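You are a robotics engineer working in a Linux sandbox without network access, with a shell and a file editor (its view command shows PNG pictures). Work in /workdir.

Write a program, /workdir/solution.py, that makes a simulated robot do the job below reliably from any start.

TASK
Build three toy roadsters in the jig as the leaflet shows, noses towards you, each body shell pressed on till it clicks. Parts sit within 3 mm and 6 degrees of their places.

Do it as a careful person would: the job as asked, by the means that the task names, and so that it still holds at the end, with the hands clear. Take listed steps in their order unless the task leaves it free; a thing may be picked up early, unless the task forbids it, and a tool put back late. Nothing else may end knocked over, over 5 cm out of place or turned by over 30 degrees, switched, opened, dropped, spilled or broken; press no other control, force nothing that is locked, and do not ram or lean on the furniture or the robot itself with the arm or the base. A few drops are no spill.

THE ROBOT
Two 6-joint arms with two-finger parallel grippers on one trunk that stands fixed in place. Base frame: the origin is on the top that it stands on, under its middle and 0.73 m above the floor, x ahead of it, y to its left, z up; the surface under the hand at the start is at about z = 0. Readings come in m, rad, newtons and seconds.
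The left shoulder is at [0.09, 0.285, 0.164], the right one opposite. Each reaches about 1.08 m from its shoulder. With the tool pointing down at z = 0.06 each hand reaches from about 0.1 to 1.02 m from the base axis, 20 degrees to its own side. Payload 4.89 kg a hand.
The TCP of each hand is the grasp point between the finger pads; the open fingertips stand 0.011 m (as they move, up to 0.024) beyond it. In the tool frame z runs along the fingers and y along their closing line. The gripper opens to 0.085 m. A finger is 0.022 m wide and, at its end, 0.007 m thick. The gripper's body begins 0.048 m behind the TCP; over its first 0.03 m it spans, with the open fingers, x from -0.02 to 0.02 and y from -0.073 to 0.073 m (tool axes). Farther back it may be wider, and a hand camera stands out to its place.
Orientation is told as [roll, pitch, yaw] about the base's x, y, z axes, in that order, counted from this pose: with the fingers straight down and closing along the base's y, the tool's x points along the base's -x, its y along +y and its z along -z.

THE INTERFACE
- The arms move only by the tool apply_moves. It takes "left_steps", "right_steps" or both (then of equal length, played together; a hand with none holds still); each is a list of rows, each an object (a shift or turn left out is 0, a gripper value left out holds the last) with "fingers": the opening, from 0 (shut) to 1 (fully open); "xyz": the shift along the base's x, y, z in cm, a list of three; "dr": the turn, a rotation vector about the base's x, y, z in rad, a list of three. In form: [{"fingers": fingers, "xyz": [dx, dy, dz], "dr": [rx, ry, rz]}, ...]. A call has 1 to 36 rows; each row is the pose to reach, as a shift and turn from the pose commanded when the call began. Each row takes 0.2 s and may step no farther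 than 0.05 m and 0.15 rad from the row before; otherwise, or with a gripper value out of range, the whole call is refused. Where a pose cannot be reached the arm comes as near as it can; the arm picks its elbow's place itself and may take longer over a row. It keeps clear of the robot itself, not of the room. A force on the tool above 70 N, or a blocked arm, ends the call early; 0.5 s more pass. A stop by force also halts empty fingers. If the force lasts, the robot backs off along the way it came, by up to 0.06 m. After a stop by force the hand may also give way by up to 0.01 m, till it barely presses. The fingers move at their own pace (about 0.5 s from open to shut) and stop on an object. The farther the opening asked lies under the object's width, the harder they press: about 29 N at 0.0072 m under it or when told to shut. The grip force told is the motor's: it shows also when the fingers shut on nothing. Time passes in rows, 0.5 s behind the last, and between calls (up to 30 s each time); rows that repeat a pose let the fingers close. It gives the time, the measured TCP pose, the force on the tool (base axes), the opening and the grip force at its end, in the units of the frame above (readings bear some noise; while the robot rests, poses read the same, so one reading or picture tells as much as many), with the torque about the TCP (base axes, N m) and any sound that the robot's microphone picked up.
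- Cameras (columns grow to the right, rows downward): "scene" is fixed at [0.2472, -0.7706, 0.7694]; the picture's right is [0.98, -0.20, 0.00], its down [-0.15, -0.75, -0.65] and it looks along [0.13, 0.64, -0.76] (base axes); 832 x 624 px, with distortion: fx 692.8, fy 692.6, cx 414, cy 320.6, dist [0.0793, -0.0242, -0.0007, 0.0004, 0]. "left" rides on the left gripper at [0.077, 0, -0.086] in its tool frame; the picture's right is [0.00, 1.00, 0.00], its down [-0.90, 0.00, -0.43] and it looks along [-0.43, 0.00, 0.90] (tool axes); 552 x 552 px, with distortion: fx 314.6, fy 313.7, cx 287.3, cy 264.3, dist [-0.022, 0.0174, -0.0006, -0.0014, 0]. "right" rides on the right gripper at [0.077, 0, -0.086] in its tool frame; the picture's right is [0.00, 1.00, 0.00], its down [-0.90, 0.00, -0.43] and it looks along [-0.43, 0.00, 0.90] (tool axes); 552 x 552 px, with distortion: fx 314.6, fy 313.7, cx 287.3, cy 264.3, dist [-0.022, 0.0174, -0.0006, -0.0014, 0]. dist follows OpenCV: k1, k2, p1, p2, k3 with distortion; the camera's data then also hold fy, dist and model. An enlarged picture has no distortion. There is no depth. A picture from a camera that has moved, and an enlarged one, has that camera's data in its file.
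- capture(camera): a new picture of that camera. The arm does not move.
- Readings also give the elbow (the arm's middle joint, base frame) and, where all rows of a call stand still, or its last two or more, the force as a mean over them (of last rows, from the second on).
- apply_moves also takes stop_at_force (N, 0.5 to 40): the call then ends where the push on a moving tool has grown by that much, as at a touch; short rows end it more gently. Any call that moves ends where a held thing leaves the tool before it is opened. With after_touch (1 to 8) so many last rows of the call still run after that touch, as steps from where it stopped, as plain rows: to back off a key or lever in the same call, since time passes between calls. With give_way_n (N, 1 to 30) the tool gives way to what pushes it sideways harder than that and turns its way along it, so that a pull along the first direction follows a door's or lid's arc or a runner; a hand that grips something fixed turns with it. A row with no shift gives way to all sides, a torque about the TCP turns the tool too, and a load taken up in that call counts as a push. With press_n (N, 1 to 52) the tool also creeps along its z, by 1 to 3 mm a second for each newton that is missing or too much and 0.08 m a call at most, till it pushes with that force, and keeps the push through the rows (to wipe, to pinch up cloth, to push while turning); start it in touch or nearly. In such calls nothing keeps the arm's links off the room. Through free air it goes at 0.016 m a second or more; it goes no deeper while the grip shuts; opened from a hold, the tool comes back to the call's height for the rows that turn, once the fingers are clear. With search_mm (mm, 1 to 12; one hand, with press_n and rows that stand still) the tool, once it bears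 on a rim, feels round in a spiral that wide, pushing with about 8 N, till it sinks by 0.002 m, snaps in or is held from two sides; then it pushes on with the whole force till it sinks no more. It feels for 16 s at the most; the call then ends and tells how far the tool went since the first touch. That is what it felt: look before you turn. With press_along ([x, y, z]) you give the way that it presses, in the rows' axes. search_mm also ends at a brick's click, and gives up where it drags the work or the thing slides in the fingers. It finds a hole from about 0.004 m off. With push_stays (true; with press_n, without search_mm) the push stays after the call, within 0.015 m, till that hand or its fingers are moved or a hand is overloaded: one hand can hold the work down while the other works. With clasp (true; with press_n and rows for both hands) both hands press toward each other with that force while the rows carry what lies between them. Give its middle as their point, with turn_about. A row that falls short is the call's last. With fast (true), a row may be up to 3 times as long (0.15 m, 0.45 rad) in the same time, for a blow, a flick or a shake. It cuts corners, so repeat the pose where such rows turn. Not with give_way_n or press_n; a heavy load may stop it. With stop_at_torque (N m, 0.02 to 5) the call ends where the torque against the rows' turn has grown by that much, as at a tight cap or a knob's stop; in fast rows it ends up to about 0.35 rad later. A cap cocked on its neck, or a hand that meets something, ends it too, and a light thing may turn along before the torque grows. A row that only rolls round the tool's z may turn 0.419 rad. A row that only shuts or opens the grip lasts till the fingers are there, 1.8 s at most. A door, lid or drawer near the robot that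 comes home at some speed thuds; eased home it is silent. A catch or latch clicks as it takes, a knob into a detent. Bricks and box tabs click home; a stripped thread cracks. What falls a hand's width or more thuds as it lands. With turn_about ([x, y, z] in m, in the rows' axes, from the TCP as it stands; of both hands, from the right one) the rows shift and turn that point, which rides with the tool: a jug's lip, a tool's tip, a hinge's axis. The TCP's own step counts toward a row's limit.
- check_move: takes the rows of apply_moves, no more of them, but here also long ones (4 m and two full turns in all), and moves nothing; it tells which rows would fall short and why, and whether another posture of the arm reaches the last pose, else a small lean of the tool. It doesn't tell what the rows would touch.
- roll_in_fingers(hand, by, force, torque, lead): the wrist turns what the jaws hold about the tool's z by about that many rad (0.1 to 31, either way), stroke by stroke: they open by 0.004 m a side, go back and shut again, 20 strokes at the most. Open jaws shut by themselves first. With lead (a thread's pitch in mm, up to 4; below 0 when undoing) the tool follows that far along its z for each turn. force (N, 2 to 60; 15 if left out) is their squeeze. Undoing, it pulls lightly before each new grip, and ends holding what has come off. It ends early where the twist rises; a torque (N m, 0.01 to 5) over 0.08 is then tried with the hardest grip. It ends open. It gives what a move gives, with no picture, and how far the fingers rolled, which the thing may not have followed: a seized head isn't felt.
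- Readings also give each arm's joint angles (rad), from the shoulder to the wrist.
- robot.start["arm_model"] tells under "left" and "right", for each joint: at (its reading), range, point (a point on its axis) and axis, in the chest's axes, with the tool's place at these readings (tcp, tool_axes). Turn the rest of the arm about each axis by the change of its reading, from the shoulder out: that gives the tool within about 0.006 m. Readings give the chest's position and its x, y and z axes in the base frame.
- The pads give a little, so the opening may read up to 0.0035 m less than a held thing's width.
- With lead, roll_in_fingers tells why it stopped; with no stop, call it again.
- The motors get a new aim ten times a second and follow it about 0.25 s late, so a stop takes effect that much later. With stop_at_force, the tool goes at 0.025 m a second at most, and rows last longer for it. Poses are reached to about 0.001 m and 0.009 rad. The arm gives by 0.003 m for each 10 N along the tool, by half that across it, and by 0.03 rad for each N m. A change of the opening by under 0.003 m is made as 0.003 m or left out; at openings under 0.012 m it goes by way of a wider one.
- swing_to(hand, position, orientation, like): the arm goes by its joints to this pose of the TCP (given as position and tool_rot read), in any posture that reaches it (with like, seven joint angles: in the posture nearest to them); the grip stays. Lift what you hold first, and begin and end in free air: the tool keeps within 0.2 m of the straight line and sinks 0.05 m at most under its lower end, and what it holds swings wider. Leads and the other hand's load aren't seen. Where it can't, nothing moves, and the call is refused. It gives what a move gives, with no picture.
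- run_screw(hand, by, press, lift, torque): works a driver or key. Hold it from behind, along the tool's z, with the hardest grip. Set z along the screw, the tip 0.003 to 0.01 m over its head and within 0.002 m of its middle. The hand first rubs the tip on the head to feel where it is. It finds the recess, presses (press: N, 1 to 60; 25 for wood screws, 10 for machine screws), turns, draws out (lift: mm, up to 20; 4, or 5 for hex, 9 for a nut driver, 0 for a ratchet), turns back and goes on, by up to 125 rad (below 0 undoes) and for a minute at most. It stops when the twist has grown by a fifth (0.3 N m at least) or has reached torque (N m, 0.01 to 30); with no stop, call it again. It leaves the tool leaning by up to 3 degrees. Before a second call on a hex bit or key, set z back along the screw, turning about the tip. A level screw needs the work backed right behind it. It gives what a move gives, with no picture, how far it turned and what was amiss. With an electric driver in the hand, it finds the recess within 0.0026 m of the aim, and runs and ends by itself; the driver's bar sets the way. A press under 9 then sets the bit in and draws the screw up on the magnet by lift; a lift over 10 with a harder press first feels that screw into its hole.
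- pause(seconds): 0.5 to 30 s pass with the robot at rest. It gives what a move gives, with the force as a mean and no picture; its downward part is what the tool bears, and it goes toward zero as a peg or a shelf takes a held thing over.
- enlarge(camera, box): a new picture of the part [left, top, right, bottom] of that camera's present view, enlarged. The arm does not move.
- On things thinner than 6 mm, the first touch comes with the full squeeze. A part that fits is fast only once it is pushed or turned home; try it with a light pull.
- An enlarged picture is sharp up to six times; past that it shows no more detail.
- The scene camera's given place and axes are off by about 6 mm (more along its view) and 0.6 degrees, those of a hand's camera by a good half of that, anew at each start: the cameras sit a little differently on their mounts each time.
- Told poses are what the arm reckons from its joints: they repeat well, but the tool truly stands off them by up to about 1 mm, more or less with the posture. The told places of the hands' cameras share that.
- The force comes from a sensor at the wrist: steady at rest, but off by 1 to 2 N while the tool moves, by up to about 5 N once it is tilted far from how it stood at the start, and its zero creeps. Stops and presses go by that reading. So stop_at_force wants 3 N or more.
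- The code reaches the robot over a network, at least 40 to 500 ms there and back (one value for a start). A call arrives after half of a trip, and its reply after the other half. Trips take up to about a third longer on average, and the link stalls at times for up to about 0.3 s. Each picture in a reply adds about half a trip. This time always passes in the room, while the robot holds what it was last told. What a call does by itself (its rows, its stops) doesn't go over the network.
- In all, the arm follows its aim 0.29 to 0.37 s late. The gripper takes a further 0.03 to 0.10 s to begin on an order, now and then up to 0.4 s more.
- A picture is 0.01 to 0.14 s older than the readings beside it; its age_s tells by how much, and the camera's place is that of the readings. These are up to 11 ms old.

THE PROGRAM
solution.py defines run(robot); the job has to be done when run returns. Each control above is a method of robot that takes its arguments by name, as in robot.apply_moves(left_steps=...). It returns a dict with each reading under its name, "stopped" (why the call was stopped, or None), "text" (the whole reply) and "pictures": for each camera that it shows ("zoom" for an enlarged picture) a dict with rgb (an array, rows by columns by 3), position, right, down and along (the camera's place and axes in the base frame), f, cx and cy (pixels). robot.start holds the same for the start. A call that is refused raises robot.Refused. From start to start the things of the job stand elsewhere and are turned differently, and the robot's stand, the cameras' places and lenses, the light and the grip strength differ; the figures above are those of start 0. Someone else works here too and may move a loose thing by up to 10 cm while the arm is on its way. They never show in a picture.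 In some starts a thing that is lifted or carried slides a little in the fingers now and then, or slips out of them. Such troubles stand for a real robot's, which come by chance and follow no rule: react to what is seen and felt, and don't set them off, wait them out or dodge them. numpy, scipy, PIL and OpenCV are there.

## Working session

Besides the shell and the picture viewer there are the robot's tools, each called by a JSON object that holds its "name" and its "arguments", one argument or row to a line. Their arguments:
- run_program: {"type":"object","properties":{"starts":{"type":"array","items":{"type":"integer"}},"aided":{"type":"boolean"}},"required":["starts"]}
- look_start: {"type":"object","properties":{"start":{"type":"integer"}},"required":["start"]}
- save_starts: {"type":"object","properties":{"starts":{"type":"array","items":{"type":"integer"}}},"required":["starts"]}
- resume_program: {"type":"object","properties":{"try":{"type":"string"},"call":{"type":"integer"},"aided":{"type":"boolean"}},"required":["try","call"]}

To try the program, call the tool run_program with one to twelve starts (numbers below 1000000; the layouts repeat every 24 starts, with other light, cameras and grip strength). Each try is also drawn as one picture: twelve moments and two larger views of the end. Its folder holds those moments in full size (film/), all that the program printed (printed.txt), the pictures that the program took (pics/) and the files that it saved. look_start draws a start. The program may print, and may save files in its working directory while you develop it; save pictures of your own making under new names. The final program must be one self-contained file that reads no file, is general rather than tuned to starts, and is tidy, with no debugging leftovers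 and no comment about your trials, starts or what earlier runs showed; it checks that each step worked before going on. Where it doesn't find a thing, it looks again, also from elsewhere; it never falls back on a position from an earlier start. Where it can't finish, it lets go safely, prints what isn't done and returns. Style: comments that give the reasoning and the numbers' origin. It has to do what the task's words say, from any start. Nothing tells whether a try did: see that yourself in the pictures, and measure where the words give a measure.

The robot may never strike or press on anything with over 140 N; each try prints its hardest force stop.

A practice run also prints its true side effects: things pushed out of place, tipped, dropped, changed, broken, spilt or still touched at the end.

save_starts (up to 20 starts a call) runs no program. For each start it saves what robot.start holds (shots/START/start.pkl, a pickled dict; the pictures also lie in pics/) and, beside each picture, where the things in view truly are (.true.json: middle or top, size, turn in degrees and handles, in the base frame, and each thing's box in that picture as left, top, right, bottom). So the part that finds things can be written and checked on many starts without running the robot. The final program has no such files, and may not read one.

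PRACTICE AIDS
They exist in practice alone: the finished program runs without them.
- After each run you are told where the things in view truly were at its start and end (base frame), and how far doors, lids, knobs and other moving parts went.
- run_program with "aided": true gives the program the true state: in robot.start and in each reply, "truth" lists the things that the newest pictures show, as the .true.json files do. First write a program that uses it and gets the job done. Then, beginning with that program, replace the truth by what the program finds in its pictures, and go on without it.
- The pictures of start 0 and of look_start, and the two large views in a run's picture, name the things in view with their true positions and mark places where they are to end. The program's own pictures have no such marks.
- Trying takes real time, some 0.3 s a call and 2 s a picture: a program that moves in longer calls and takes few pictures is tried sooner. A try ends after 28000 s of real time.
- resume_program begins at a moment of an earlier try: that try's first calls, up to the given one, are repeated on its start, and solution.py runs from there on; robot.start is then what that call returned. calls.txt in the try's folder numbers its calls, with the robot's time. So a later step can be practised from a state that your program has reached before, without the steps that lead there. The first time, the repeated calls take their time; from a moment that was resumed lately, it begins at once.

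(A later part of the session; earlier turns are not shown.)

```bash
cd /workdir && ls && ls w w/src runs && wc -l w/src/* && cat w/build.sh
```

```text
pics
runs
shots
solution.py
start0
w
runs:
003_start7
004_start7
005_start7
006_start9
007_start16
008_start0
008_start16
008_start21
009_start0
009_start16
010_start16
010_start40
011_start1
011_start14
011_start16
011_start2
011_start20
011_start3
012_start16
013_start1
013_start11
013_start16
013_start19
013_start20
013_start6
014_start10
014_start12
014_start13
014_start4
014_start5
014_start8
015_start20
016_start10
016_start12
016_start15
016_start17
016_start18
016_start22
016_start4
016_start8

w:
a.png
b.png
build.sh
dev.py
ed.py
fit2.py
fit3.py
fit4.py
fit5.py
fitshape.py
lg.sh
lib0.py
m0.png
m1.png
m2.png
m3.png
mont.py
off.py
ortho.py
probe.py
sabotage.py
sh.sh
shellp.pkl
src
stat.py
t1.py
t10.py
t2.py
t3.py
t4.py
t5.py
t6.py
t7.py
t8.py
t9.py
ts.py
ts2.py
ts3.py

w/src:
10_geometry.py
20_models.py
30_vision.py
40_arm.py
50_bench.py
60_finding.py
70_handling.py
  171 w/src/10_geometry.py
  198 w/src/20_models.py
  248 w/src/30_vision.py
  218 w/src/40_arm.py
  154 w/src/50_bench.py
  292 w/src/60_finding.py
  395 w/src/70_handling.py
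 1676 total
#!/bin/bash
cd /workdir
if [ "$1" = final ]; then cat w/src/*.py | grep -v '^ *note(' > solution.py; else cat w/src/*.py w/dev.py "$@" > solution.py; fi
python3 -c "import solution" && rm -rf __pycache__
```

```bash
cd /workdir && cat w/src/10_geometry* w/src/20_models* w/src/30_vision*
```

```text
import collections
import functools
import itertools
import operator

import cv2
import numpy as np
from scipy.optimize import least_squares
from scipy.spatial import ConvexHull
from scipy.spatial.distance import cdist
from scipy.spatial.transform import Rotation

MM = 1e-3
DEG = np.pi / 180


# ---------------------------------------------------------------- poses (4 x 4 matrices)

def shift(x=0.0, y=0.0, z=0.0):
    pose = np.eye(4)
    pose[:3, 3] = x, y, z
    return pose


def turn(x=0.0, y=0.0, z=0.0):
    """A pure rotation, given as a rotation vector."""
    pose = np.eye(4)
    pose[:3, :3] = cv2.Rodrigues(np.array([x, y, z], float))[0]
    return pose


def inverse(pose):
    return np.linalg.inv(pose)


def apply(pose, points):
    return np.asarray(points) @ pose[:3, :3].T + pose[:3, 3]


def nudge(x):
    """The pose that shifts by x[:3] and turns by x[3:]."""
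    return shift(*x[:3]) @ turn(*x[3:])


def rotation_vector(pose):
    return Rotation.from_matrix(pose[:3, :3]).as_rotvec()


def heading(pose):
    """The turn about the vertical, read from the y axis, which a lean about y leaves alone."""
    return np.arctan2(-pose[0, 1], pose[1, 1])


def tilt(pose):
    """The angle between the pose's z axis and the vertical."""
    return np.arccos(np.clip(pose[2, 2], -1, 1))


def wrap(angle):
    return (angle + np.pi) % (2 * np.pi) - np.pi


def unit(vectors):
    return vectors / (np.linalg.norm(vectors, axis=-1, keepdims=True) + 1e-12)


def grid(half_x, half_y, step):
    """Level shifts that cover a rectangle."""
    xs, ys = (np.arange(-round(half / step), round(half / step) + 1) * step for half in (half_x, half_y))
    return np.array([(x, y, 0.0) for x in xs for y in ys])


def turned(pose, angle):
    """The pose, turned about the vertical through its origin."""
    return shift(*pose[:3, 3]) @ turn(z=angle) @ shift(*-pose[:3, 3]) @ pose


# ---------------------------------------------------------------- shapes

def box(x0, x1, y0, y1, z0, z1):
    return prism("z", z0, z1, [(x0, y0), (x1, y0), (x1, y1), (x0, y1)])


def prism(axis, start, end, profile):
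    """A convex profile (in the two other axes) drawn out along an axis."""
    return np.array([np.insert(np.array(profile, float), "xyz".index(axis), level, axis=1)
                     for level in (start, end)])


def circle(a, b, radius, corners=16):
    angles = np.arange(corners) * 2 * np.pi / corners
    return np.stack([a + radius * np.cos(angles), b + radius * np.sin(angles)], axis=1)


def mirrored(axes, *items):
    """The items together with their mirror images along each of the named axes."""
    items = [np.array(item, float) for item in items]
    for axis in axes:
        items += [item * np.where(np.arange(3) == "xyz".index(axis), -1, 1) for item in items]
    return items


class Shape:
    """A thing as points along its edges, and as convex blocks that hide what is behind them.

    It is built from lofts (stacks of rings with equally many corners, mm) and from lines on its
    surface (corners in mm, and the way the surface faces there).
    """

    def __init__(self, lofts, lines=(), spacing=1.5, skin=0.15):
        edges, self.blocks = [], []
        for rings in lofts:
            edges.append(self._edges_of(rings))
            for pair in zip(rings, rings[1:]):
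                planes = ConvexHull(np.concatenate(pair)).equations
                planes = planes[np.unique(planes.round(2), axis=0, return_index=True)[1]]
                # Blocks are a skin smaller than the thing, so they do not hide their own edges.
                self.blocks.append((planes[:, :3], (planes[:, 3] + skin) * MM))
        for corners, facing in lines:
            edges.append([(a, b, facing, (0, 0, 0)) for a, b in zip(corners, corners[1:])])
        self.edges = np.concatenate(edges)
        a, b = self.edges[:, 0], self.edges[:, 1]
        lengths = np.linalg.norm(b - a, axis=1)
        counts = np.ceil(lengths / spacing).astype(int)
        self.edge_of = index = np.repeat(np.arange(len(a)), counts)
        self.share = np.concatenate([(np.arange(n) + 0.5) / n for n in counts if n])[:, None]
        self.points = (a[index] + self.share * (b - a)[index]) * MM
        self.tangents = unit(b - a)[index]
        self.weights = lengths[index] / counts[index] / spacing
        self.faces = self.edges[index, 2:]
        self.corners = np.concatenate([rings.reshape(-1, 3) for rings in lofts]) * MM
        self.middle = (self.corners.min(0) + self.corners.max(0)) / 2
        self.radius = np.linalg.norm(self.corners - self.middle, axis=1).max()

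    @staticmethod
    def _edges_of(rings):
        """Each edge of a loft as its two ends and the normals of the two faces that meet there."""
        following = np.roll(rings, -1, axis=1)
        centres = rings.mean(1)
        sides = unit(np.cross(following[1:] - rings[:-1], rings[1:] - following[:-1]))
        sides *= np.sign(np.sum(sides * (rings[:-1] - centres[:-1, None])))
        caps = unit(np.cross(rings, following).sum(1)[[0, -1]])
        caps *= np.sign(np.sum(caps * (centres[[0, -1]] - centres[[1, -2]]), axis=1))[:, None]
        caps = np.broadcast_to(caps[:, None], (2,) + rings.shape[1:])
        bands = np.concatenate([caps[:1], sides, caps[1:]])
        around = np.stack([rings, following, bands[:-1], bands[1:]], axis=2)
        along = np.stack([rings[:-1], rings[1:], sides, np.roll(sides, 1, axis=1)], axis=2)
        return np.concatenate([around.reshape(-1, 4, 3), along.reshape(-1, 4, 3)])

    def hides(self, eye, points):
        """For each point, whether a block lies between it and the eye (in the shape's frame)."""
        hidden = np.zeros(len(points), bool)
        for normals, offsets in self.blocks:
            height = points @ normals.T + offsets
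            rise = normals @ eye + offsets - height + 1e-12
            crossing = -height / rise
            enters = np.where(rise < 0, crossing, 0.0).max(1)
            leaves = np.where(rise > 0, crossing, 1.0).min(1)
            hidden |= np.maximum(enters, 0.0) < np.minimum(leaves, 1.0)
        return hidden

    def outline(self, eye, at_most=5000):
        """The indices of the points that the eye sees on a contour or on a surface line."""
        front = np.einsum("nfk,nk->nf", self.faces, eye - self.points) > 0
        index = np.flatnonzero(front[:, 0] != front[:, 1])
        index = index[::len(index) // at_most + 1]
        return index[~self.hides(eye, self.points[index])]

    def distance(self, points):
        """A lower bound of each point's distance from the shape; below zero inside it."""
        return np.min([(points @ normals.T + offsets).max(1) for normals, offsets in self.blocks], 0)


# ---------------------------------------------------------------- the things of the job
# Sizes are in mm, measured on the things. Each frame has x from nose to tail, z up, and its origin
# under the middle (for the axle: in the middle of its rod, which lies along y).

NEST_PITCH = 88     # from one nest of the jig to the next
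BOARD_TOP = 6       # the jig's board
NEST_TOP = 14       # the pedestal that a chassis lies on
FLOOR = 2.8         # the chassis's floor, on which axles and tub lie
AXLE_X = 33         # the axle slots, either side of the middle
WHEEL_RADIUS = 9
ROD_RADIUS = 1.2
RACK_FLOOR = 4      # the bottom of the grooves in the axle rack
HOUSING = 90        # half the width of an arm's base where it overhangs the table


def jig_shape():
    def stop(inner, outer):
        lead_in = np.sign(inner)
        return [(inner, BOARD_TOP), (outer, BOARD_TOP), (outer, 15.8), (inner + lead_in, 15.8),
                (inner, 14.5)]

    nest = [box(-49.9, 49.9, -11.8, 11.8, BOARD_TOP, NEST_TOP),
            prism("y", -10, 10, stop(51.6, 57.5)), prism("y", -10, 10, stop(-53.6, -59.5)),
            *mirrored("y", prism("x", -12, 12, stop(18.5, 23)))]
    screws = [prism("z", BOARD_TOP, 7, circle(x, 126.2, 3.8, 12)) for x in (-50.3, 59.9)]
    return Shape([box(-79.3, 69.4, -134.3, 134.3, 0, BOARD_TOP), *mirrored("y", *screws),
                  *[block + [0, k * NEST_PITCH, 0] for k in (-1, 0, 1) for block in nest]],
                 spacing=2.5)


def chassis_shape():
    plate = [(50.9, -14.7), (50.9, 14.7), (-43.2, 14.7), (-50.9, 8.8), (-50.9, -8.8), (-43.2, -14.7)]
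    rib = [(1.8, FLOOR), (6, FLOOR), (6, 9.8), (5.2, 10.8), (3.4, 10.8), (1.8, 8.8)]
    ribs = [prism("y", -12.9, 12.9, [(AXLE_X + side * x, z) for x, z in rib]) for side in (-1, 1)]
    post = prism("z", FLOOR, 13.6, circle(44.5, 0, 3.4, 12))
    sill = box(-21.9, 21.9, 14.8, 18, 0, 9.7)
    bumper = box(-52.3, -50.4, -6.6, 6.6, FLOOR, 4.8)
    return Shape([prism("z", 0, FLOOR, plate), *mirrored("x", *ribs, post), *mirrored("y", sill),
                  bumper])


def axle_shape():
    wheel = [np.insert(circle(0, 0, radius, 20), 1, y, axis=1)
             for y, radius in ((15.9, 8.2), (16.85, WHEEL_RADIUS), (22.1, WHEEL_RADIUS), (22.9, 8.15))]
    return Shape([*mirrored("y", wheel), prism("y", -15.9, 15.9, circle(0, 0, ROD_RADIUS, 8))])


def tub_shape():
    tab = box(24.4, 38.5, -7, 7, 8.1, 9.6)
    backrest = box(12.1, 16.1, 1.7, 12, 17.7, 25.1)
    dashboard = box(-13.4, -9.8, -12.7, 12.7, 17.7, 20.1)
    return Shape([box(-26.3, 26.3, -14, 14, 0, 8.4), box(-13.8, 16.5, -13.5, 13.5, 8.4, 17.7),
                  *mirrored("x", tab), *mirrored("y", backrest), dashboard])


@functools.cache
def shell_shape(squeeze=1.0):
    """The hollow shell gives in a grip: all of it narrows, by the factor `squeeze`."""
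    stations = [  # x, half width, height
        (-56.65, 15.25, 13.8), (-53.85, 17.45, 14.95), (-50.35, 19.4, 16.55), (-43, 21.95, 18.1),
        (-33, 22.25, 19.5), (-18, 21.35, 20.45), (0, 20.95, 20.4), (18, 21.45, 20.8), (33, 22.25, 21.5),
        (46, 21.9, 20.35), (54.15, 20, 18.85), (56.05, 15.9, 16.1)]
    half = [(1.02, 0), (1, 0.44), (0.97, 0.85), (0.94, 0.92), (0.45, 0.998)]
    section = half + [(0, 1)] + [(-y, z) for y, z in reversed(half)]
    body = np.array([[(x, width * y, height * z) for y, z in section] for x, width, height in stations])
    screen = prism("y", -15.8, 15.8, [(-19.85, 20.3), (-18.35, 20.3), (-15.15, 28.5), (-16.65, 28.2)])
    stripe = [(-56.5, 0, 14.25), (-56.5, 3.05, 14.25), (-50.35, 3.05, 16.9), (-43, 3.05, 18.45),
              (-33, 3.05, 19.8), (-21, 3.05, 20.6)]
    cockpit = [(-15, 14.9, 20.2), (18.45, 14.9, 20.7), (18.45, 0, 21.1)]
    arch = [(x, 22.45, z) for x, z in circle(AXLE_X, 2.15, 10.5)[:9]]
    lines = [(line, (0, 0, 1)) for line in mirrored("y", stripe, cockpit)]
    lines += [(line, (0, np.sign(line[0, 1]), 0)) for line in mirrored("xy", arch)]
    scale = (1, squeeze, 1)
    return Shape([body * scale, screen * scale], [(line * scale, facing) for line, facing in lines],
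                 skin=0.5)


def leaflet_shape(margin=0.0):
    """An A3 card that leans back on a prop; the origin is the middle of its front edge."""
    return Shape([prism("y", -210, 210, [(0, 0), (193, 0), (137, 264)])], spacing=8,
                 skin=0.15 - margin)


def stand_shape():
    """The foot, the clamp and the mast that stand between the two arms, with a little to spare."""
    return Shape([prism("z", 0, 60, circle(0, 0, 60, 12)), box(-130, 65, -35, 35, 0, 120),
                  box(-250, 10, -25, 25, 0, 800)], spacing=50)


def pedestal_shape():
    """The column that an arm turns on."""
    return Shape([prism("z", 0, 25, circle(0, 0, 78)), prism("z", 0, 230, circle(0, 0, 64))],
                 spacing=50)


def housing_shape():
    """The room that an arm's base takes up above its foot; measured by touch."""
    return Shape([box(-HOUSING, HOUSING, -HOUSING, HOUSING, 32, 230)], spacing=50)


def tip_reach(gap):
    """How far the fingertips stand beyond the TCP; measured by touching the table at these gaps."""
    return np.interp(gap / MM, (0, 28, 36, 46, 60, 70, 85), (24.3, 23.8, 23.3, 21.8, 19, 16.2, 11.2)) * MM


@functools.cache
def hand_shape(gap_mm):
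    """Pads, finger links and palm in the tool frame, at an opening in whole mm."""
    y, tip = gap_mm / 2, tip_reach(gap_mm * MM) / MM
    pad = box(-11, 11, y, y + 7.5, tip - 38, tip)
    bracket = prism("x", -9, 9, [(y + 7, tip - 12), (y + 12, tip - 18), (y + 16, tip - 38),
                                 (y + 7, tip - 38)])
    links = prism("x", -20, 20, [(y + 2, tip - 38), (y + 18, tip - 38), (y + 34, tip - 58),
                                 (max(y + 30, 66), -80), (2, -80), (2, -52)])
    return Shape(mirrored("y", pad, bracket, links), spacing=4, skin=-0.8)


class Thing:
    """A shape at a pose in the base frame; a part of a roadster also has its kind."""

    def __init__(self, shape, pose, kind=None):
        self.shape, self.pose, self.kind = shape, pose, kind
        self.merit = 0.0    # how well it matched the picture that it was found in

    @property
    def middle(self):
        return apply(self.pose, self.shape.middle)

    @property
    def corners(self):
        return apply(self.pose, self.shape.corners)

    @property
    def points(self):
        return apply(self.pose, self.shape.points[::3])

    def at(self, pose):
        return Thing(self.shape, pose, self.kind)

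    def distance(self, points):
        return self.shape.distance(apply(inverse(self.pose), points))

    def hides(self, eye, points):
        back = inverse(self.pose)
        return self.shape.hides(apply(back, eye), apply(back, points))


class Pinch:
    """Where a part can be gripped, given in mm and degrees.

    The frame's origin is the point that the fingertips reach, its y the closing line, and the hand
    comes down its z. A part on its back is best taken at a slant, to be turned end over end.
    """

    def __init__(self, width, tips, yaw=0, roll=0):
        self.width = width * MM
        self.slant = 58 * DEG if roll == 180 else 0.0
        self.frame = shift(*np.multiply(tips, MM)) @ turn(z=yaw * DEG) @ turn(x=roll * DEG)


class Kind:
    """A kind of part, and how it is gripped and put in. Lengths are given in mm."""

    def __init__(self, name, shape, seats, entry, bears, pinches):
        self.name, self.shape = name, shape
        self.seats = [shift(x * MM, 0, z * MM) for x, z in seats]   # on the chassis; its own: the nest
        self.entry = entry * MM     # from this far above its seat, it still touches nothing
        self.bears = bears * MM     # if it bears higher above its seat than this, it is on a rim
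        # The first is for putting it in. The others get it out of a tight place, or right it.
        self.pinches = pinches

    def at(self, pose):
        return Thing(self.shape, pose, self)


def from_either_side(width, x, y, z):
    return [Pinch(width, (x, side * y, z), roll=-90 * side) for side in (1, -1)]


JIG, LEAFLET = jig_shape(), leaflet_shape()
# In the first pinch the tips stay over 1 mm clear of what stands beside the part: the jig's side
# stops (chassis), the ridges of the rack (axle), the chassis's sills (tub).
CHASSIS = Kind("chassis", chassis_shape(), [(0, NEST_TOP)], entry=5, bears=1, pinches=[
    Pinch(36, (0, 0, 3.2)), Pinch(36, (0, 0, 8), roll=180), *from_either_side(10, 0, 6, 5),
    *[Pinch(20.9, (x, 0, 4.5), yaw=90) for x in (37.4, -37.4)]])
AXLE = Kind("wheel axle", axle_shape(), [(x, FLOOR + ROD_RADIUS) for x in (AXLE_X, -AXLE_X)],
            entry=11, bears=4, pinches=[
    Pinch(45.8, (0, 0, -4.5)), *from_either_side(18, 0, 13, 0),
    *[Pinch(18, (0, y, -4), yaw=90) for y in (19.4, -19.4)]])
TUB = Kind("seat tub", tub_shape(), [(0, FLOOR)], entry=11, bears=2, pinches=[
    Pinch(27, (0, 0, 9)), Pinch(28, (0, 0, 9), roll=180), *from_either_side(18.5, 1, 3, 9),
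    Pinch(30.3, (1.35, 0, 11), yaw=90)])
SHELL = Kind("body shell", shell_shape(), [(0, 2)], entry=29, bears=3.5, pinches=[
    Pinch(43.6, (0, 0, 4)), Pinch(43.6, (0, 0, 13), roll=180), *from_either_side(20.3, 2, 10, 10.2),
    Pinch(37.6, (37.3, 0, 8), yaw=90)])
KINDS = CHASSIS, AXLE, TUB, SHELL   # in the leaflet's order


# ---------------------------------------------------------------- seeing
# Things are found by their edges, not by their shade: glare can make the black chassis as bright
# as the table, and shadow can make the tub as dark.

EDGE_FLOOR = 1.5    # grey levels per pixel; a camera's grain stays below this after smoothing
TILE = 0.12
TABLE_TILES = grid(0.36, 0.72, TILE) + (0.33, 0, 0)
IN_PLACE = np.zeros((1, 3))    # the shifts of a sweep that does not shift
MERIT = operator.attrgetter("merit")


def edge_field(image, blur):
    """Per pixel, the squared colour gradient as a vector at twice its angle.

    Doubling the angle makes dark-to-light and light-to-dark alike, so an edge's strength across a
    given normal is a dot product with `doubled(normal)`.
    """
    image = cv2.GaussianBlur(image, (0, 0), blur)
    gx, gy = (cv2.Sobel(image, -1, dx, 1 - dx, scale=1 / 8) for dx in (1, 0))
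    return np.dstack([(gx * gx - gy * gy).mean(2), (2 * gx * gy).mean(2)])


def doubled(normals):
    x, y = normals.T
    return np.stack([x * x - y * y, 2 * x * y], axis=1).astype(np.float32)


def balanced(normals, weights):
    """Weights that sum to 1 and give all directions an equal say.

    A long part's sides match wherever it is along them; its few cross edges must count as much.
    """
    moments = normals.T @ (normals * weights[:, None]) / weights.sum() + 0.02 * np.eye(2)
    weights = weights * np.einsum("ni,ij,nj->n", normals, np.linalg.inv(moments), normals)
    return weights / weights.sum()


def sample(image, pixels):
    return cv2.remap(image, pixels.astype(np.float32), None, cv2.INTER_LINEAR)


class View:
    """An enlarged (so undistorted) picture from a hand's camera, and where it was taken from."""

    def __init__(self, picture, hand, mount):
        self.rgb = picture["rgb"]
        self.f, self.centre = picture["f"], np.array([picture["cx"], picture["cy"]], np.float32)
        self.hand = hand
        self.camera = hand.pose @ mount
        self.eye = self.camera[:3, 3]
        self.ground = self.eye - self.camera[:3, 2] * self.eye[2] / self.camera[2, 2]
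        # The square root lifts the faint edges within dark parts.
        self.image = np.sqrt(self.rgb.astype(np.float32) * 255)
        self.field = edge_field(self.image, 0.9)
        self.explained = []     # pixels on the edges of known things, which count less in sweeps

    def pixels(self, seen):
        """Where points that are given in the camera's frame appear."""
        return self.centre + self.f * seen[..., :2] / np.maximum(seen[..., 2:], 0.01)

    def project(self, points):
        return self.pixels(apply(inverse(self.camera), points))

    def normals(self, points, tangents):
        along = unit(self.project(points + 1e-4 * tangents) - self.project(points))
        return along[:, ::-1] * [1, -1]

    def scale(self, point):
        """Pixels per metre at that point."""
        return self.f / max((point - self.eye) @ self.camera[:3, 2], 0.05)

    def shows(self, points, screens=()):
        """Which points are within the picture and behind neither the hand nor any of the screens."""
        pixels = self.project(points)
        shown = ((pixels > 3) & (pixels < np.array(self.rgb.shape[1::-1]) - 4)).all(1)
        for screen in (self.hand, *screens):
            shown[shown] = ~screen.hides(self.eye, points[shown])
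        return shown

    def outline(self, things, screens=()):
        """Points, tangents and weights of the contours of the things that should be in sight."""
        found = []
        for thing in things:
            shape = thing.shape
            index = shape.outline(apply(inverse(thing.pose), self.eye))
            others = [other for other in (*things, *screens) if other is not thing]
            index = index[self.shows(apply(thing.pose, shape.points[index]), others)]
            found.append((apply(thing.pose, shape.points[index]),
                          shape.tangents[index] @ thing.pose[:3, :3].T, shape.weights[index]))
        return [np.concatenate(column) for column in zip(*found)]

    def share(self, thing, screens=()):
        """How much of the thing's contour is in sight."""
        whole = thing.shape.outline(apply(inverse(thing.pose), self.eye))
        return len(self.outline([thing], screens)[0]) / max(len(whole), 1)

    def nearest_edges(self, points, tangents, reach):
        """For each contour point: its normal, and the offset (px) and strength of an edge along it."""
        normals = self.normals(points, tangents)
        span = max(3, int(reach * self.scale(points.mean(0))))
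        steps = np.arange(-span, span + 1)
        across = sample(self.field, self.project(points)[:, None] + steps[:, None] * normals[:, None])
        profile = np.sqrt(np.maximum(np.einsum("nsk,nk->ns", across, doubled(normals)), 0))
        before, here, after = profile[:, :-2], profile[:, 1:-1], profile[:, 2:]
        peaks = np.where((here > before) & (here >= after) & (here > EDGE_FLOOR), here, 0)
        best = np.arange(len(points)), (peaks * np.exp(-1.5 * (steps[1:-1] / span) ** 2)).argmax(1)
        vertex = 0.5 * (before - after)[best] / np.minimum((before - 2 * here + after)[best], -1e-6)
        return normals, steps[1:-1][best[1]] + np.clip(vertex, -1, 1), peaks[best]

    def backing(self, points, tangents, weights):
        """The share of a contour that lies on an edge of the picture, to 0.3 mm or a pixel."""
        if weights.sum() < 20:
            return 0.0
        normals, offsets, strengths = self.nearest_edges(points, tangents, 0.7 * MM)
        near = np.exp(-0.5 * (offsets / max(0.9, 0.3 * MM * self.scale(points.mean(0)))) ** 2)
        return np.average(near * np.minimum(strengths / (2 * EDGE_FLOOR), 1),
                          weights=balanced(normals, weights))

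    def support(self, things, screens=()):
        return self.backing(*self.outline(things, screens))

    def transparency(self, thing, others):
        """How well the picture shows those contours of the others that the thing ought to hide."""
        contour = self.outline(others)
        hidden = thing.hides(self.eye, contour[0])
        return self.backing(*(column[hidden] for column in contour))

    def coarse_field(self, point, step):
        """An edge field in which all edges count alike and are about a step wide, and its zoom."""
        size = self.image.shape[1]
        zoom = round(size * min(1.0, 2.5 / (step * self.scale(point)))) / size
        small = cv2.resize(self.image, None, fx=zoom, fy=zoom, interpolation=cv2.INTER_AREA)
        field = edge_field(small, 0.7)
        field /= np.linalg.norm(field, axis=2, keepdims=True) + (3 * EDGE_FLOOR) ** 2
        weights = np.ones_like(field)
        for pixel in self.explained:
            cv2.circle(weights, np.round(pixel * zoom).astype(int).tolist(), 1, (0.4, 0.4), -1)
        return cv2.GaussianBlur(field * weights, (0, 0), 0.7), zoom


def spread(x, y, z, roll, pitch, yaw):
    """How far a pose may be off, in mm and degrees."""
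    return np.array([x * MM, y * MM, z * MM, roll * DEG, pitch * DEG, yaw * DEG])


def align(views, things, frame, doubt, reaches, screens=()):
    """The rigid motion that lays the things' contours on the edges in the views.

    `doubt` is the motion's expected size along and about the axes of `frame`. Edges are sought
    within each of the `reaches` (mm) in turn; far ones count less, so clutter does not pull.
    """
    x = np.zeros(6)

    def motion(x):
        return frame @ nudge(x) @ inverse(frame)

    for reach in reaches:
        moved = [thing.at(motion(x) @ thing.pose) for thing in things]
        probes = [motion(x + 1e-5 * axis) @ inverse(motion(x)) for axis in np.eye(6)]
        hessian, gradient = np.diag(doubt ** -2.0), -x / doubt ** 2
        for view in views:
            points, tangents, weights = view.outline(moved, screens)
            if len(points) < 10:
                continue
            normals, offsets, strengths = view.nearest_edges(points, tangents, reach * MM)
            pixels = view.project(points)
            slopes = np.stack([((view.project(apply(probe, points)) - pixels) * normals).sum(1) / 1e-5
                               for probe in probes], axis=1)
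            noise = max(0.6, 0.4 * reach * MM * view.scale(points.mean(0)))
            weights = weights * np.minimum(strengths / (4 * EDGE_FLOOR), 1) / (noise ** 2 + offsets ** 2)
            # Neighbouring points err alike: about six of them are worth one measurement.
            hessian += slopes.T @ (slopes * weights[:, None]) / 6
            gradient += slopes.T @ (weights * offsets) / 6
        x += np.linalg.solve(hessian, gradient)
    return motion(x)


def sweep(view, shape, poses, shifts, step, screens=()):
    """How well the shape matches at each of the poses (rows), moved by each shift (columns)."""
    field, zoom = view.coarse_field(poses[0][:3, 3], step)
    moves = (shifts @ view.camera[:3, :3]).astype(np.float32)[:, None]
    scores = np.zeros((len(poses), len(shifts)))
    for row, pose in zip(scores, poses):
        index = shape.outline(apply(inverse(pose), view.eye), at_most=160)
        for screen in screens:
            index = index[~screen.hides(view.eye, apply(pose, shape.points[index]))]
        if len(index) < 10:
            continue
        points = apply(pose, shape.points[index])
        normals = view.normals(points, shape.tangents[index] @ pose[:3, :3].T)
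        pixels = view.pixels(apply(inverse(view.camera), points).astype(np.float32) + moves)
        weights = balanced(normals, shape.weights[index])[:, None]
        met = sample(field, (pixels + 0.5) * zoom - 0.5)
        row[:] = met.reshape(len(shifts), -1) @ (doubled(normals) * weights).astype(np.float32).ravel()
    return scores


def best_matches(views, shape, poses, shifts, step, count, screens=()):
    """The (score, pose) of the best few matches of a sweep that are not the same match again."""
    scores = np.mean([sweep(view, shape, poses, shifts, step, screens) for view in views], axis=0)
    matches = []
    for flat in np.argsort(-scores, axis=None)[:60 * count]:
        row, column = np.unravel_index(flat, scores.shape)
        pose = shift(*shifts[column]) @ poses[row]
        if all(np.linalg.norm(apply(pose - other, shape.corners), axis=1).max() > 3 * step
               for _, other in matches):
            matches.append((scores[row, column], pose))
            if len(matches) == count:
                break
    return matches


def best_fit(views, thing, poses, shifts, step, doubt, screens=(), count=4, frame=None):
    """The thing where it fits best: the best matches of a sweep, each aligned, judged by support.

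    The doubt is given in the thing's own frame, unless there is another.
    """
    fits = []
    for _, pose in best_matches(views, thing.shape, poses, shifts, step, count, screens):
        reaches = np.geomspace(1.5 * step / MM, 0.6, 7)
        motion = align(views, [thing.at(pose)], pose if frame is None else frame, doubt, reaches, screens)
        fit = thing.at(motion @ pose)
        fit.merit = np.mean([view.support([fit], screens) for view in views])
        fits.append(fit)
    return max(fits, key=MERIT)


def scan(view, shape, poses, step, screens, count, tiles=TABLE_TILES):
    """Matches of the shape, in any of the poses about the origin, wherever the view shows the tiles.

    Within a tile, the same edges of the shape are its contour.
    """
    field, zoom = view.coarse_field(view.ground, step)
    width = shape.radius / 4 * view.scale(view.ground) * zoom
    busy = cv2.GaussianBlur(np.linalg.norm(field, axis=2), (0, 0), width)
    matches = []
    for centre in tiles:
        shifts = grid(TILE / 2, TILE / 2, step)
        shifts = shifts[view.shows(centre + shifts, screens)]
        if len(shifts):
            # Bare table has next to no edges, and is not worth the time.
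            shifts = shifts[sample(busy, view.project(centre + shifts)[None] * zoom)[0] > 0.06]
        if len(shifts):
            matches += best_matches([view], shape, [shift(*centre) @ pose for pose in poses], shifts,
                                    step, count)
    return sorted(matches, key=lambda match: -match[0])
```

```bash
cd /workdir && cat w/src/40_arm* w/src/50_bench*
```

```text
# ---------------------------------------------------------------- the arms

TOOL_DOWN = np.diag([-1.0, 1.0, -1.0, 1.0])
WIDE_OPEN = 0.085
# Link lengths from robot.start["arm_model"]: upper arm, forearm, the wrist's offset to the side and
# ahead, and wrist to TCP; then the last joint's range, less 0.1 rad.
UPPER_ARM, FOREARM, WRIST_ASIDE, WRIST_AHEAD, TOOL_LENGTH = 0.425, 0.392, 0.134, 0.1, 0.242
ROLL_LIMIT = 2.95
WRIST_RADIUS, SHOULDER_RADIUS = 0.06, 0.085     # check_move keeps their middles 0.14 apart
# Balls (x, y, z, radius in the tool frame) round palm, camera and wrist; then fingers and knuckles.
BODY_BALLS = np.array([(0, 0, -0.11, 0.045), (0.08, 0, -0.098, 0.035), (0, 0, -0.17, 0.05),
                       (0, 0, -TOOL_LENGTH, WRIST_RADIUS)])
HAND_BALLS = np.array([*BODY_BALLS, (0, 0.03, 0, 0.02), (0, -0.03, 0, 0.02),
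                       (0, 0.047, -0.055, 0.026), (0, -0.047, -0.055, 0.026)])
ROW_SHIFT, ROW_TURN, ROWS_PER_CALL = 0.045, 0.14, 36    # just inside the limits of apply_moves
CARRY_SHIFT = 0.025     # a part is carried at 0.125 m/s

Posture = collections.namedtuple("Posture", "yaw balls shoulder")


class Trouble(Exception):
    """A step did not work, but may do so another time."""


class Impasse(Exception):
    """The job cannot go on."""


def tool_pose(position, yaw=0.0, lean=0.0):
    """Fingers down, turned by yaw and leant about their closing line; lean > 0 lifts the camera."""
    return shift(*position) @ turn(z=yaw) @ turn(y=lean) @ TOOL_DOWN


def backed(pose, distance):
    """The tool, drawn as nearly upward as it can go without a pad moving toward what it straddles."""
    closing = pose[:3, 1]
    return shift(*distance * unit((0, 0, 1) - closing[2] * closing)) @ pose


def difference(pose, origin):
    """The shift and the rotation vector, in base axes, that lead from origin to pose."""
    return np.concatenate([pose[:3, 3] - origin[:3, 3], rotation_vector(pose @ inverse(origin))])


def displaced(pose, change):
    """The inverse of `difference`."""
    return shift(*pose[:3, 3] + change[:3]) @ turn(*change[3:]) @ shift(*-pose[:3, 3]) @ pose


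class Arm:
    """One arm with its gripper and camera."""

    def __init__(self, robot, name):
        self.robot, self.name = robot, name
        self.base = np.add(robot.start["chest position"], robot.start["arm_model"][name]["point"][0])
        self.side = np.sign(self.base[1])
        self.read(robot.start)
        self.aim = self.pose
        self.load = None    # the part in the fingers, with its pose in the tool frame
        self.width = 0.0    # of the load, where it is gripped
        self.clicks = 0     # how many have been heard
        self.lens = robot.start["pictures"][name]
        # The told mount looks 25.5 degrees inwards; the true one is found by `calibrate`.
        self.told_mount = shift(0.077, 0, -0.086) @ turn(y=-25.5 * DEG) @ turn(z=90 * DEG)
        self.mount = self.told_mount
        # Folded beside the stand, with the shoulder turned away from the parts.
        self.rest = tool_pose((-0.05, 0.2 * self.side, 0.38), -1.5 * self.side)

    def read(self, reply):
        self.reply = reply
        self.pose = shift(*reply[self.name + "_position"])
        self.pose[:3, :3] = Rotation.from_euler("xyz", reply[self.name + "_tool_rot"]).as_matrix()
        self.pose = self.pose @ TOOL_DOWN
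        self.gap = reply[self.name + "_finger_gap"]

    @property
    def resting(self):
        return np.allclose(self.pose, self.rest, atol=0.03)

    def carried(self, pose):
        """The load in the base frame, with the tool at that pose."""
        return self.load.at(pose @ self.load.pose)

    def posture(self, pose):
        """The arm at a tool pose, elbow up, or None if out of reach.

        Gives the hand's yaw as the joints wind it, balls round hand and wrist, and the shoulder.
        """
        down = pose[:3, 2]
        wrist = pose[:3, 3] - TOOL_LENGTH * down - self.base
        radius = np.hypot(*wrist[:2])
        if radius < WRIST_ASIDE + 0.02:
            return None
        swing = np.arctan2(wrist[1], wrist[0]) + self.side * np.arcsin(WRIST_ASIDE / radius)
        across = np.array([-np.sin(swing), np.cos(swing), 0.0])
        ahead = unit(np.cross(down, across))
        roll = np.arctan2(np.cross(ahead, pose[:3, 0]) @ down, -ahead @ pose[:3, 0])
        shoulder = -self.side * WRIST_ASIDE * across
        joint = wrist - WRIST_AHEAD * ahead
        stretch = np.linalg.norm(joint - shoulder)
        if abs(roll) > ROLL_LIMIT or stretch > UPPER_ARM + FOREARM - 0.008:
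            return None
        balls = np.vstack([np.column_stack([apply(pose, HAND_BALLS[:, :3]), HAND_BALLS[:, 3]]),
                           (*self.base + joint, WRIST_RADIUS),
                           (*self.base + joint - shoulder, WRIST_RADIUS)])
        yaw = swing + roll + wrap(heading(pose) - swing - roll)
        return Posture(yaw, balls, self.base + shoulder)

    def line(self, start, end, pace=ROW_SHIFT):
        """Rows along a straight line, turning the way round that the last joint allows."""
        ends = [self.posture(pose) for pose in (start, end)]
        yaws = [heading(start), heading(start) + wrap(heading(end) - heading(start))]
        if all(ends):
            yaws = [posture.yaw for posture in ends]
        a, b = (np.concatenate([pose[:3, 3], [yaw], rotation_vector(turn(z=-yaw) @ pose @ TOOL_DOWN)])
                for pose, yaw in zip((start, end), yaws))
        rows = int(max(np.linalg.norm((b - a)[:3]) / pace, np.linalg.norm((b - a)[3:]) / ROW_TURN)) + 1
        return [shift(*x[:3]) @ turn(z=x[3]) @ turn(*x[4:]) @ TOOL_DOWN
                for x in np.linspace(a, b, rows + 1)[1:]]

    def way(self, *stops, pace=None):
        """Rows through the stops; each is held for a row, or the lagging arm would cut the corner."""
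        pace = pace or (CARRY_SHIFT if self.load else ROW_SHIFT)
        rows, start = [], self.aim
        for stop in stops:
            if stop is stops[-1] or not np.allclose(stop, start, atol=1e-3):
                rows += self.line(start, stop, pace) + [stop]
                start = stop
        return rows

    def steps(self, poses, gap=None):
        changes = [difference(pose, self.aim) for pose in poses]
        for before, change in zip(changes, changes[1:]):
            # Past half a turn a rotation vector flips over, which would read as a jump.
            if np.linalg.norm(change[3:] - before[3:]) > np.pi:
                change[3:] -= 2 * np.pi * unit(change[3:])
        fingers = {} if gap is None else {"fingers": float(min(gap / WIDE_OPEN, 1.0))}
        return {self.name + "_steps": [{"xyz": (100 * change[:3]).tolist(), "dr": change[3:].tolist(),
                                        **fingers} for change in changes]}

    def reaches(self, poses):
        """Whether the robot itself finds that it can follow these rows."""
        picked = poses[::-1][::len(poses) // ROWS_PER_CALL + 1][::-1]
        try:
            return "fall short" not in self.robot.check_move(**self.steps(picked))["text"]
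        except self.robot.Refused:
            return False

    def follow(self, poses, gap=None, **options):
        """Play the rows; gives why they were stopped, or None."""
        for first in range(0, len(poses), ROWS_PER_CALL):
            rows = poses[first:first + ROWS_PER_CALL]
            try:
                self.read(self.robot.apply_moves(**self.steps(rows, gap), **options))
            except self.robot.Refused as refusal:
                raise Trouble(f"a move was refused: {refusal}") from refusal
            # Rows count from the commanded pose, which is not told. The arm settles within 0.5 mm
            # and 0.005 rad of it, so only a greater miss shows that the command itself has changed.
            miss = difference(self.pose, rows[-1])
            changed = np.abs(miss) > [0.8 * MM] * 3 + [0.01] * 3
            self.aim = displaced(rows[-1], np.where(changed, miss, 0.2 * miss))
            note("stop", None, [], self.name, self.reply["stopped"], self.gap / MM, six(self.pose @ TOOL_DOWN)) if self.reply["stopped"] and "as much as was asked" not in self.reply["stopped"] else 0
            note("heard", None, [], self.reply["heard"]) if self.reply.get("heard") else 0
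            self.clicks += "snap" in str(self.reply.get("heard"))
            if self.load and ("left the tool" in str(self.reply["stopped"]) or not self.holds):
                lost, self.load = self.load, None
                raise Trouble(f"the {lost.kind.name} slipped out of the fingers")
            if self.reply["stopped"]:
                break
        return self.reply["stopped"]

    def move(self, *stops, gap=None):
        if self.follow(self.way(*stops), gap):
            raise Trouble(f"the {self.name} arm was {self.reply['stopped']}")

    def feel(self, goal, force, pace=2 * MM):
        """Go slowly to the goal; gives whether a touch of that force ended the move."""
        return bool(self.follow(self.way(goal, pace=pace), stop_at_force=force))

    def set_gap(self, gap):
        self.follow([self.aim] * 3, gap)

    @property
    def holds(self):
        """The pads give by up to 3.5 mm; empty fingers go on to the opening asked for."""
        return -5 * MM < self.gap - self.width < 3 * MM

    def grip(self, width):
        """The fingers press their hardest from 7.2 mm under a thing's width."""
        self.width = width
        self.set_gap(width - 8 * MM)

    def release(self, gap=None):
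        """Let go and back away. Opening by 8 mm is enough, and too little to touch a neighbour."""
        self.load = None
        self.set_gap(gap or max(self.width, self.gap) + 8 * MM)
        self.move(backed(self.aim, 0.05))

    def look(self, points=None):
        """A view of the whole picture, or one that is enlarged to just hold the points."""
        size = self.lens["rgb"].shape[0]
        box = [0, 0, size, size]
        if points is not None:
            seen = apply(inverse(self.pose @ self.mount), points)
            pixels = self.lens["f"] * seen[:, :2] / np.maximum(seen[:, 2:], 0.02)
            pixels = np.clip(pixels + (self.lens["cx"], self.lens["cy"]), 0, size)
            # A sixth of the picture is the smallest box that still gains detail.
            side = int(np.clip(np.ptp(pixels, axis=0).max() + 20, size / 6, size))
            corner = np.clip((pixels.min(0) + pixels.max(0) - side) / 2, 0, size - side).astype(int)
            box = [*corner.tolist(), *(corner + side).tolist()]
        picture = self.robot.enlarge(camera=self.name, box=box)["pictures"]["zoom"]
        # The camera's axes are told with more digits than the tool's angles.
        axes = np.column_stack([picture["right"], picture["down"], picture["along"]])
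        tool = self.pose.copy()
        tool[:3, :3] = Rotation.from_matrix(axes @ self.told_mount[:3, :3].T).as_matrix()
        return View(picture, Thing(hand_shape(round(self.gap / MM)), tool), self.mount)


# ---------------------------------------------------------------- getting about

OVER_PARTS = 0.056  # 12 mm over the windscreen of a finished roadster, the tallest thing but one
OVER_ALL = 0.33     # a TCP height at which the fingertips clear the leaflet, the tallest thing
WALL = 0.68         # the window sill behind the table begins at x = 0.70
FROM_ABOVE = (15, 30, 0, -15)   # leans in degrees; at 15, a hand's camera looks straight down
MIDDLE = np.array([0.29, 0.0, 0.0])     # of the stretch of table that both arms reach well


def raised(pose, height):
    """The pose, lifted to that height if it is lower."""
    return shift(z=max(height - pose[2, 3], 0.0)) @ pose


class Slot:
    """The place of one part: a seat on the part in another slot, which for a chassis is the jig."""

    def __init__(self, kind=None, base=None, seat=None, nest=None):
        self.kind, self.base, self.seat, self.nest = kind, base, seat, nest
        self.part = None
        self.fault = None   # what is amiss with a part that is in

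    def __str__(self):
        return f"{self.kind.name} of roadster {self.nest + 1}"

    @property
    def pose(self):
        return self.base.part.pose @ self.seat


class Bench:
    """What is known to stand on the table, and the arms' ways over it. One arm works at a time."""

    def __init__(self, robot):
        self.arms = [Arm(robot, name) for name in ("right", "left")]
        self.at_work = self.arms[0]
        self.fixtures = [Thing(stand_shape(), np.eye(4))]
        self.fixtures += [Thing(pedestal_shape(), shift(*arm.base[:2])) for arm in self.arms]
        self.housings = [Thing(housing_shape(), shift(*arm.base[:2])) for arm in self.arms]
        self.loose = []
        self.rack = []      # the axles as they lay at first
        self.unseen = []    # places where something went wrong and that are yet to be looked at
        self.mishaps = []   # those that have been
        self.jig_seen_by = {}   # each arm's reckoning has errors of its own
        self.root = Slot()
        self.slots = [Slot(CHASSIS, self.root, shift(y=(nest - 1) * NEST_PITCH * MM) @ seat, nest)
                      for nest in range(3) for seat in CHASSIS.seats]
        self.slots += [Slot(kind, base, seat, base.nest)
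                       for kind in KINDS[1:] for base in self.slots for seat in kind.seats]

    @property
    def jig(self):
        return self.root.part

    @property
    def assembly(self):
        """The jig, then the parts that are in it."""
        return [slot.part for slot in (self.root, *self.slots) if slot.part]

    @property
    def wanted(self):
        """How many parts of each kind are not yet in the jig."""
        return collections.Counter(slot.kind for slot in self.slots if not slot.part)

    def roadster(self, nest):
        return [slot.part for slot in self.slots if slot.part and slot.nest == nest]

    def around(self, part):
        """The other things that are near enough to hide some of the part from a hand above it."""
        return [thing for thing in self.loose + self.assembly + self.fixtures if thing is not part
                and np.linalg.norm(thing.middle - part.middle) < thing.shape.radius + 0.08]

    def nearest_first(self, point):
        return sorted(self.arms, key=lambda arm: np.linalg.norm(arm.base - point))

    def room(self, arm, pose):
        """How far each piece of hand, wrist and load is from the tall things and the own shoulder."""
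        posture = arm.posture(pose)
        if posture is None:
            return np.array([-1.0])
        balls = posture.balls
        if arm.load:
            balls = np.vstack([balls, np.insert(arm.carried(pose).corners, 3, 0.012, axis=1)])
        centres, radii = balls[:, :3], balls[:, 3]
        distances = [thing.distance(centres) for thing in self.fixtures + self.housings]
        distances.append(np.linalg.norm(centres - posture.shoulder, axis=1) - SHOULDER_RADIUS)
        distances.append(WALL - centres[:, 0])
        # The wrist's joints are drums, whose rims stand up to 0.025 out of their balls.
        distances.append(np.where(radii < WRIST_RADIUS, np.inf, centres[:, 2] - OVER_PARTS - 0.025))
        return np.min(distances, axis=0) - radii

    def routes(self, arm, start, goal, height):
        """Lists of stops that lead up, across and down to the goal in free air; short ones first."""
        hanging = [pose[2, 3] - arm.carried(pose).corners[:, 2].min() for pose in (start, goal)
                   if arm.load]
        height = max(height, OVER_PARTS + max(hanging + [tip_reach(0)]))
        # What is too near to something at the outset must at least come no nearer.
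        least = np.minimum(self.room(arm, start), 0.0) - MM
        for level in (height, height + 0.1, OVER_ALL):
            up, over = raised(start, level), raised(goal, level)
            direct = arm.line(up, over)
            hub = np.array([MIDDLE[0], 0.1 * arm.side, max(up[2, 3], over[2, 3])])
            before, halfway, after = (shift(*hub - pose[:3, 3]) @ pose
                                      for pose in (up, direct[len(direct) // 2], over))
            for via in ([], [halfway], [before, after], [tool_pose(hub)]):
                stops = [up, *via, over, goal]
                rows = [row for a, b in zip([start] + stops, stops) for row in arm.line(a, b)]
                if all((self.room(arm, row) >= least).all() for row in rows):
                    yield stops

    def make_way(self, arm):
        """Fold the other arm away."""
        for other in self.arms:
            if other is not arm:
                self.park(other)
        self.at_work = arm

    def park(self, arm):
        if not arm.resting and not self.go(arm, arm.rest):
            raise Trouble(f"the {arm.name} arm finds no way to its rest")

    def go(self, arm, goal, height=0.0, gap=None, onward=()):
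        """Take the hand to the goal, crossing at that height or more; gives whether there is a way.

        It does not set out unless it could go on from there to the `onward` poses.
        """
        if self.room(arm, goal).min() < 0:
            return False
        for stops in itertools.islice(self.routes(arm, arm.aim, goal, height), 5):
            if arm.reaches(arm.way(*stops, *onward)):
                arm.move(*stops, gap=gap)
                return True
        return False

    def face(self, arm, point, distance, leans=FROM_ABOVE, yaws=(0, 45, -45, 90, -90)):
        """Aim the arm's camera at the point; gives whether one of these turns and leans allows it."""
        for yaw, lean in itertools.product(yaws, leans):
            pose = tool_pose((0, 0, 0), -arm.side * yaw * DEG, lean * DEG)
            # The middle of what the fingers leave free lies 12 degrees above the optical axis.
            target = apply(pose @ arm.mount @ turn(x=12 * DEG), (0, 0, distance))
            pose = shift(*point - target) @ pose
            if self.room(arm, pose).min() > 0.01 and self.go(arm, pose, gap=WIDE_OPEN):
                return True
        return False

    def view_of(self, place, distance=0.32, leans=FROM_ABOVE):
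        """A whole picture of a place, or None. From 0.32 m it shows 0.5 by 0.3 m at 1 px per mm."""
        for arm in self.nearest_first(place):
            self.make_way(arm)
            if self.face(arm, place, distance, leans):
                return arm.look()
        return None
```

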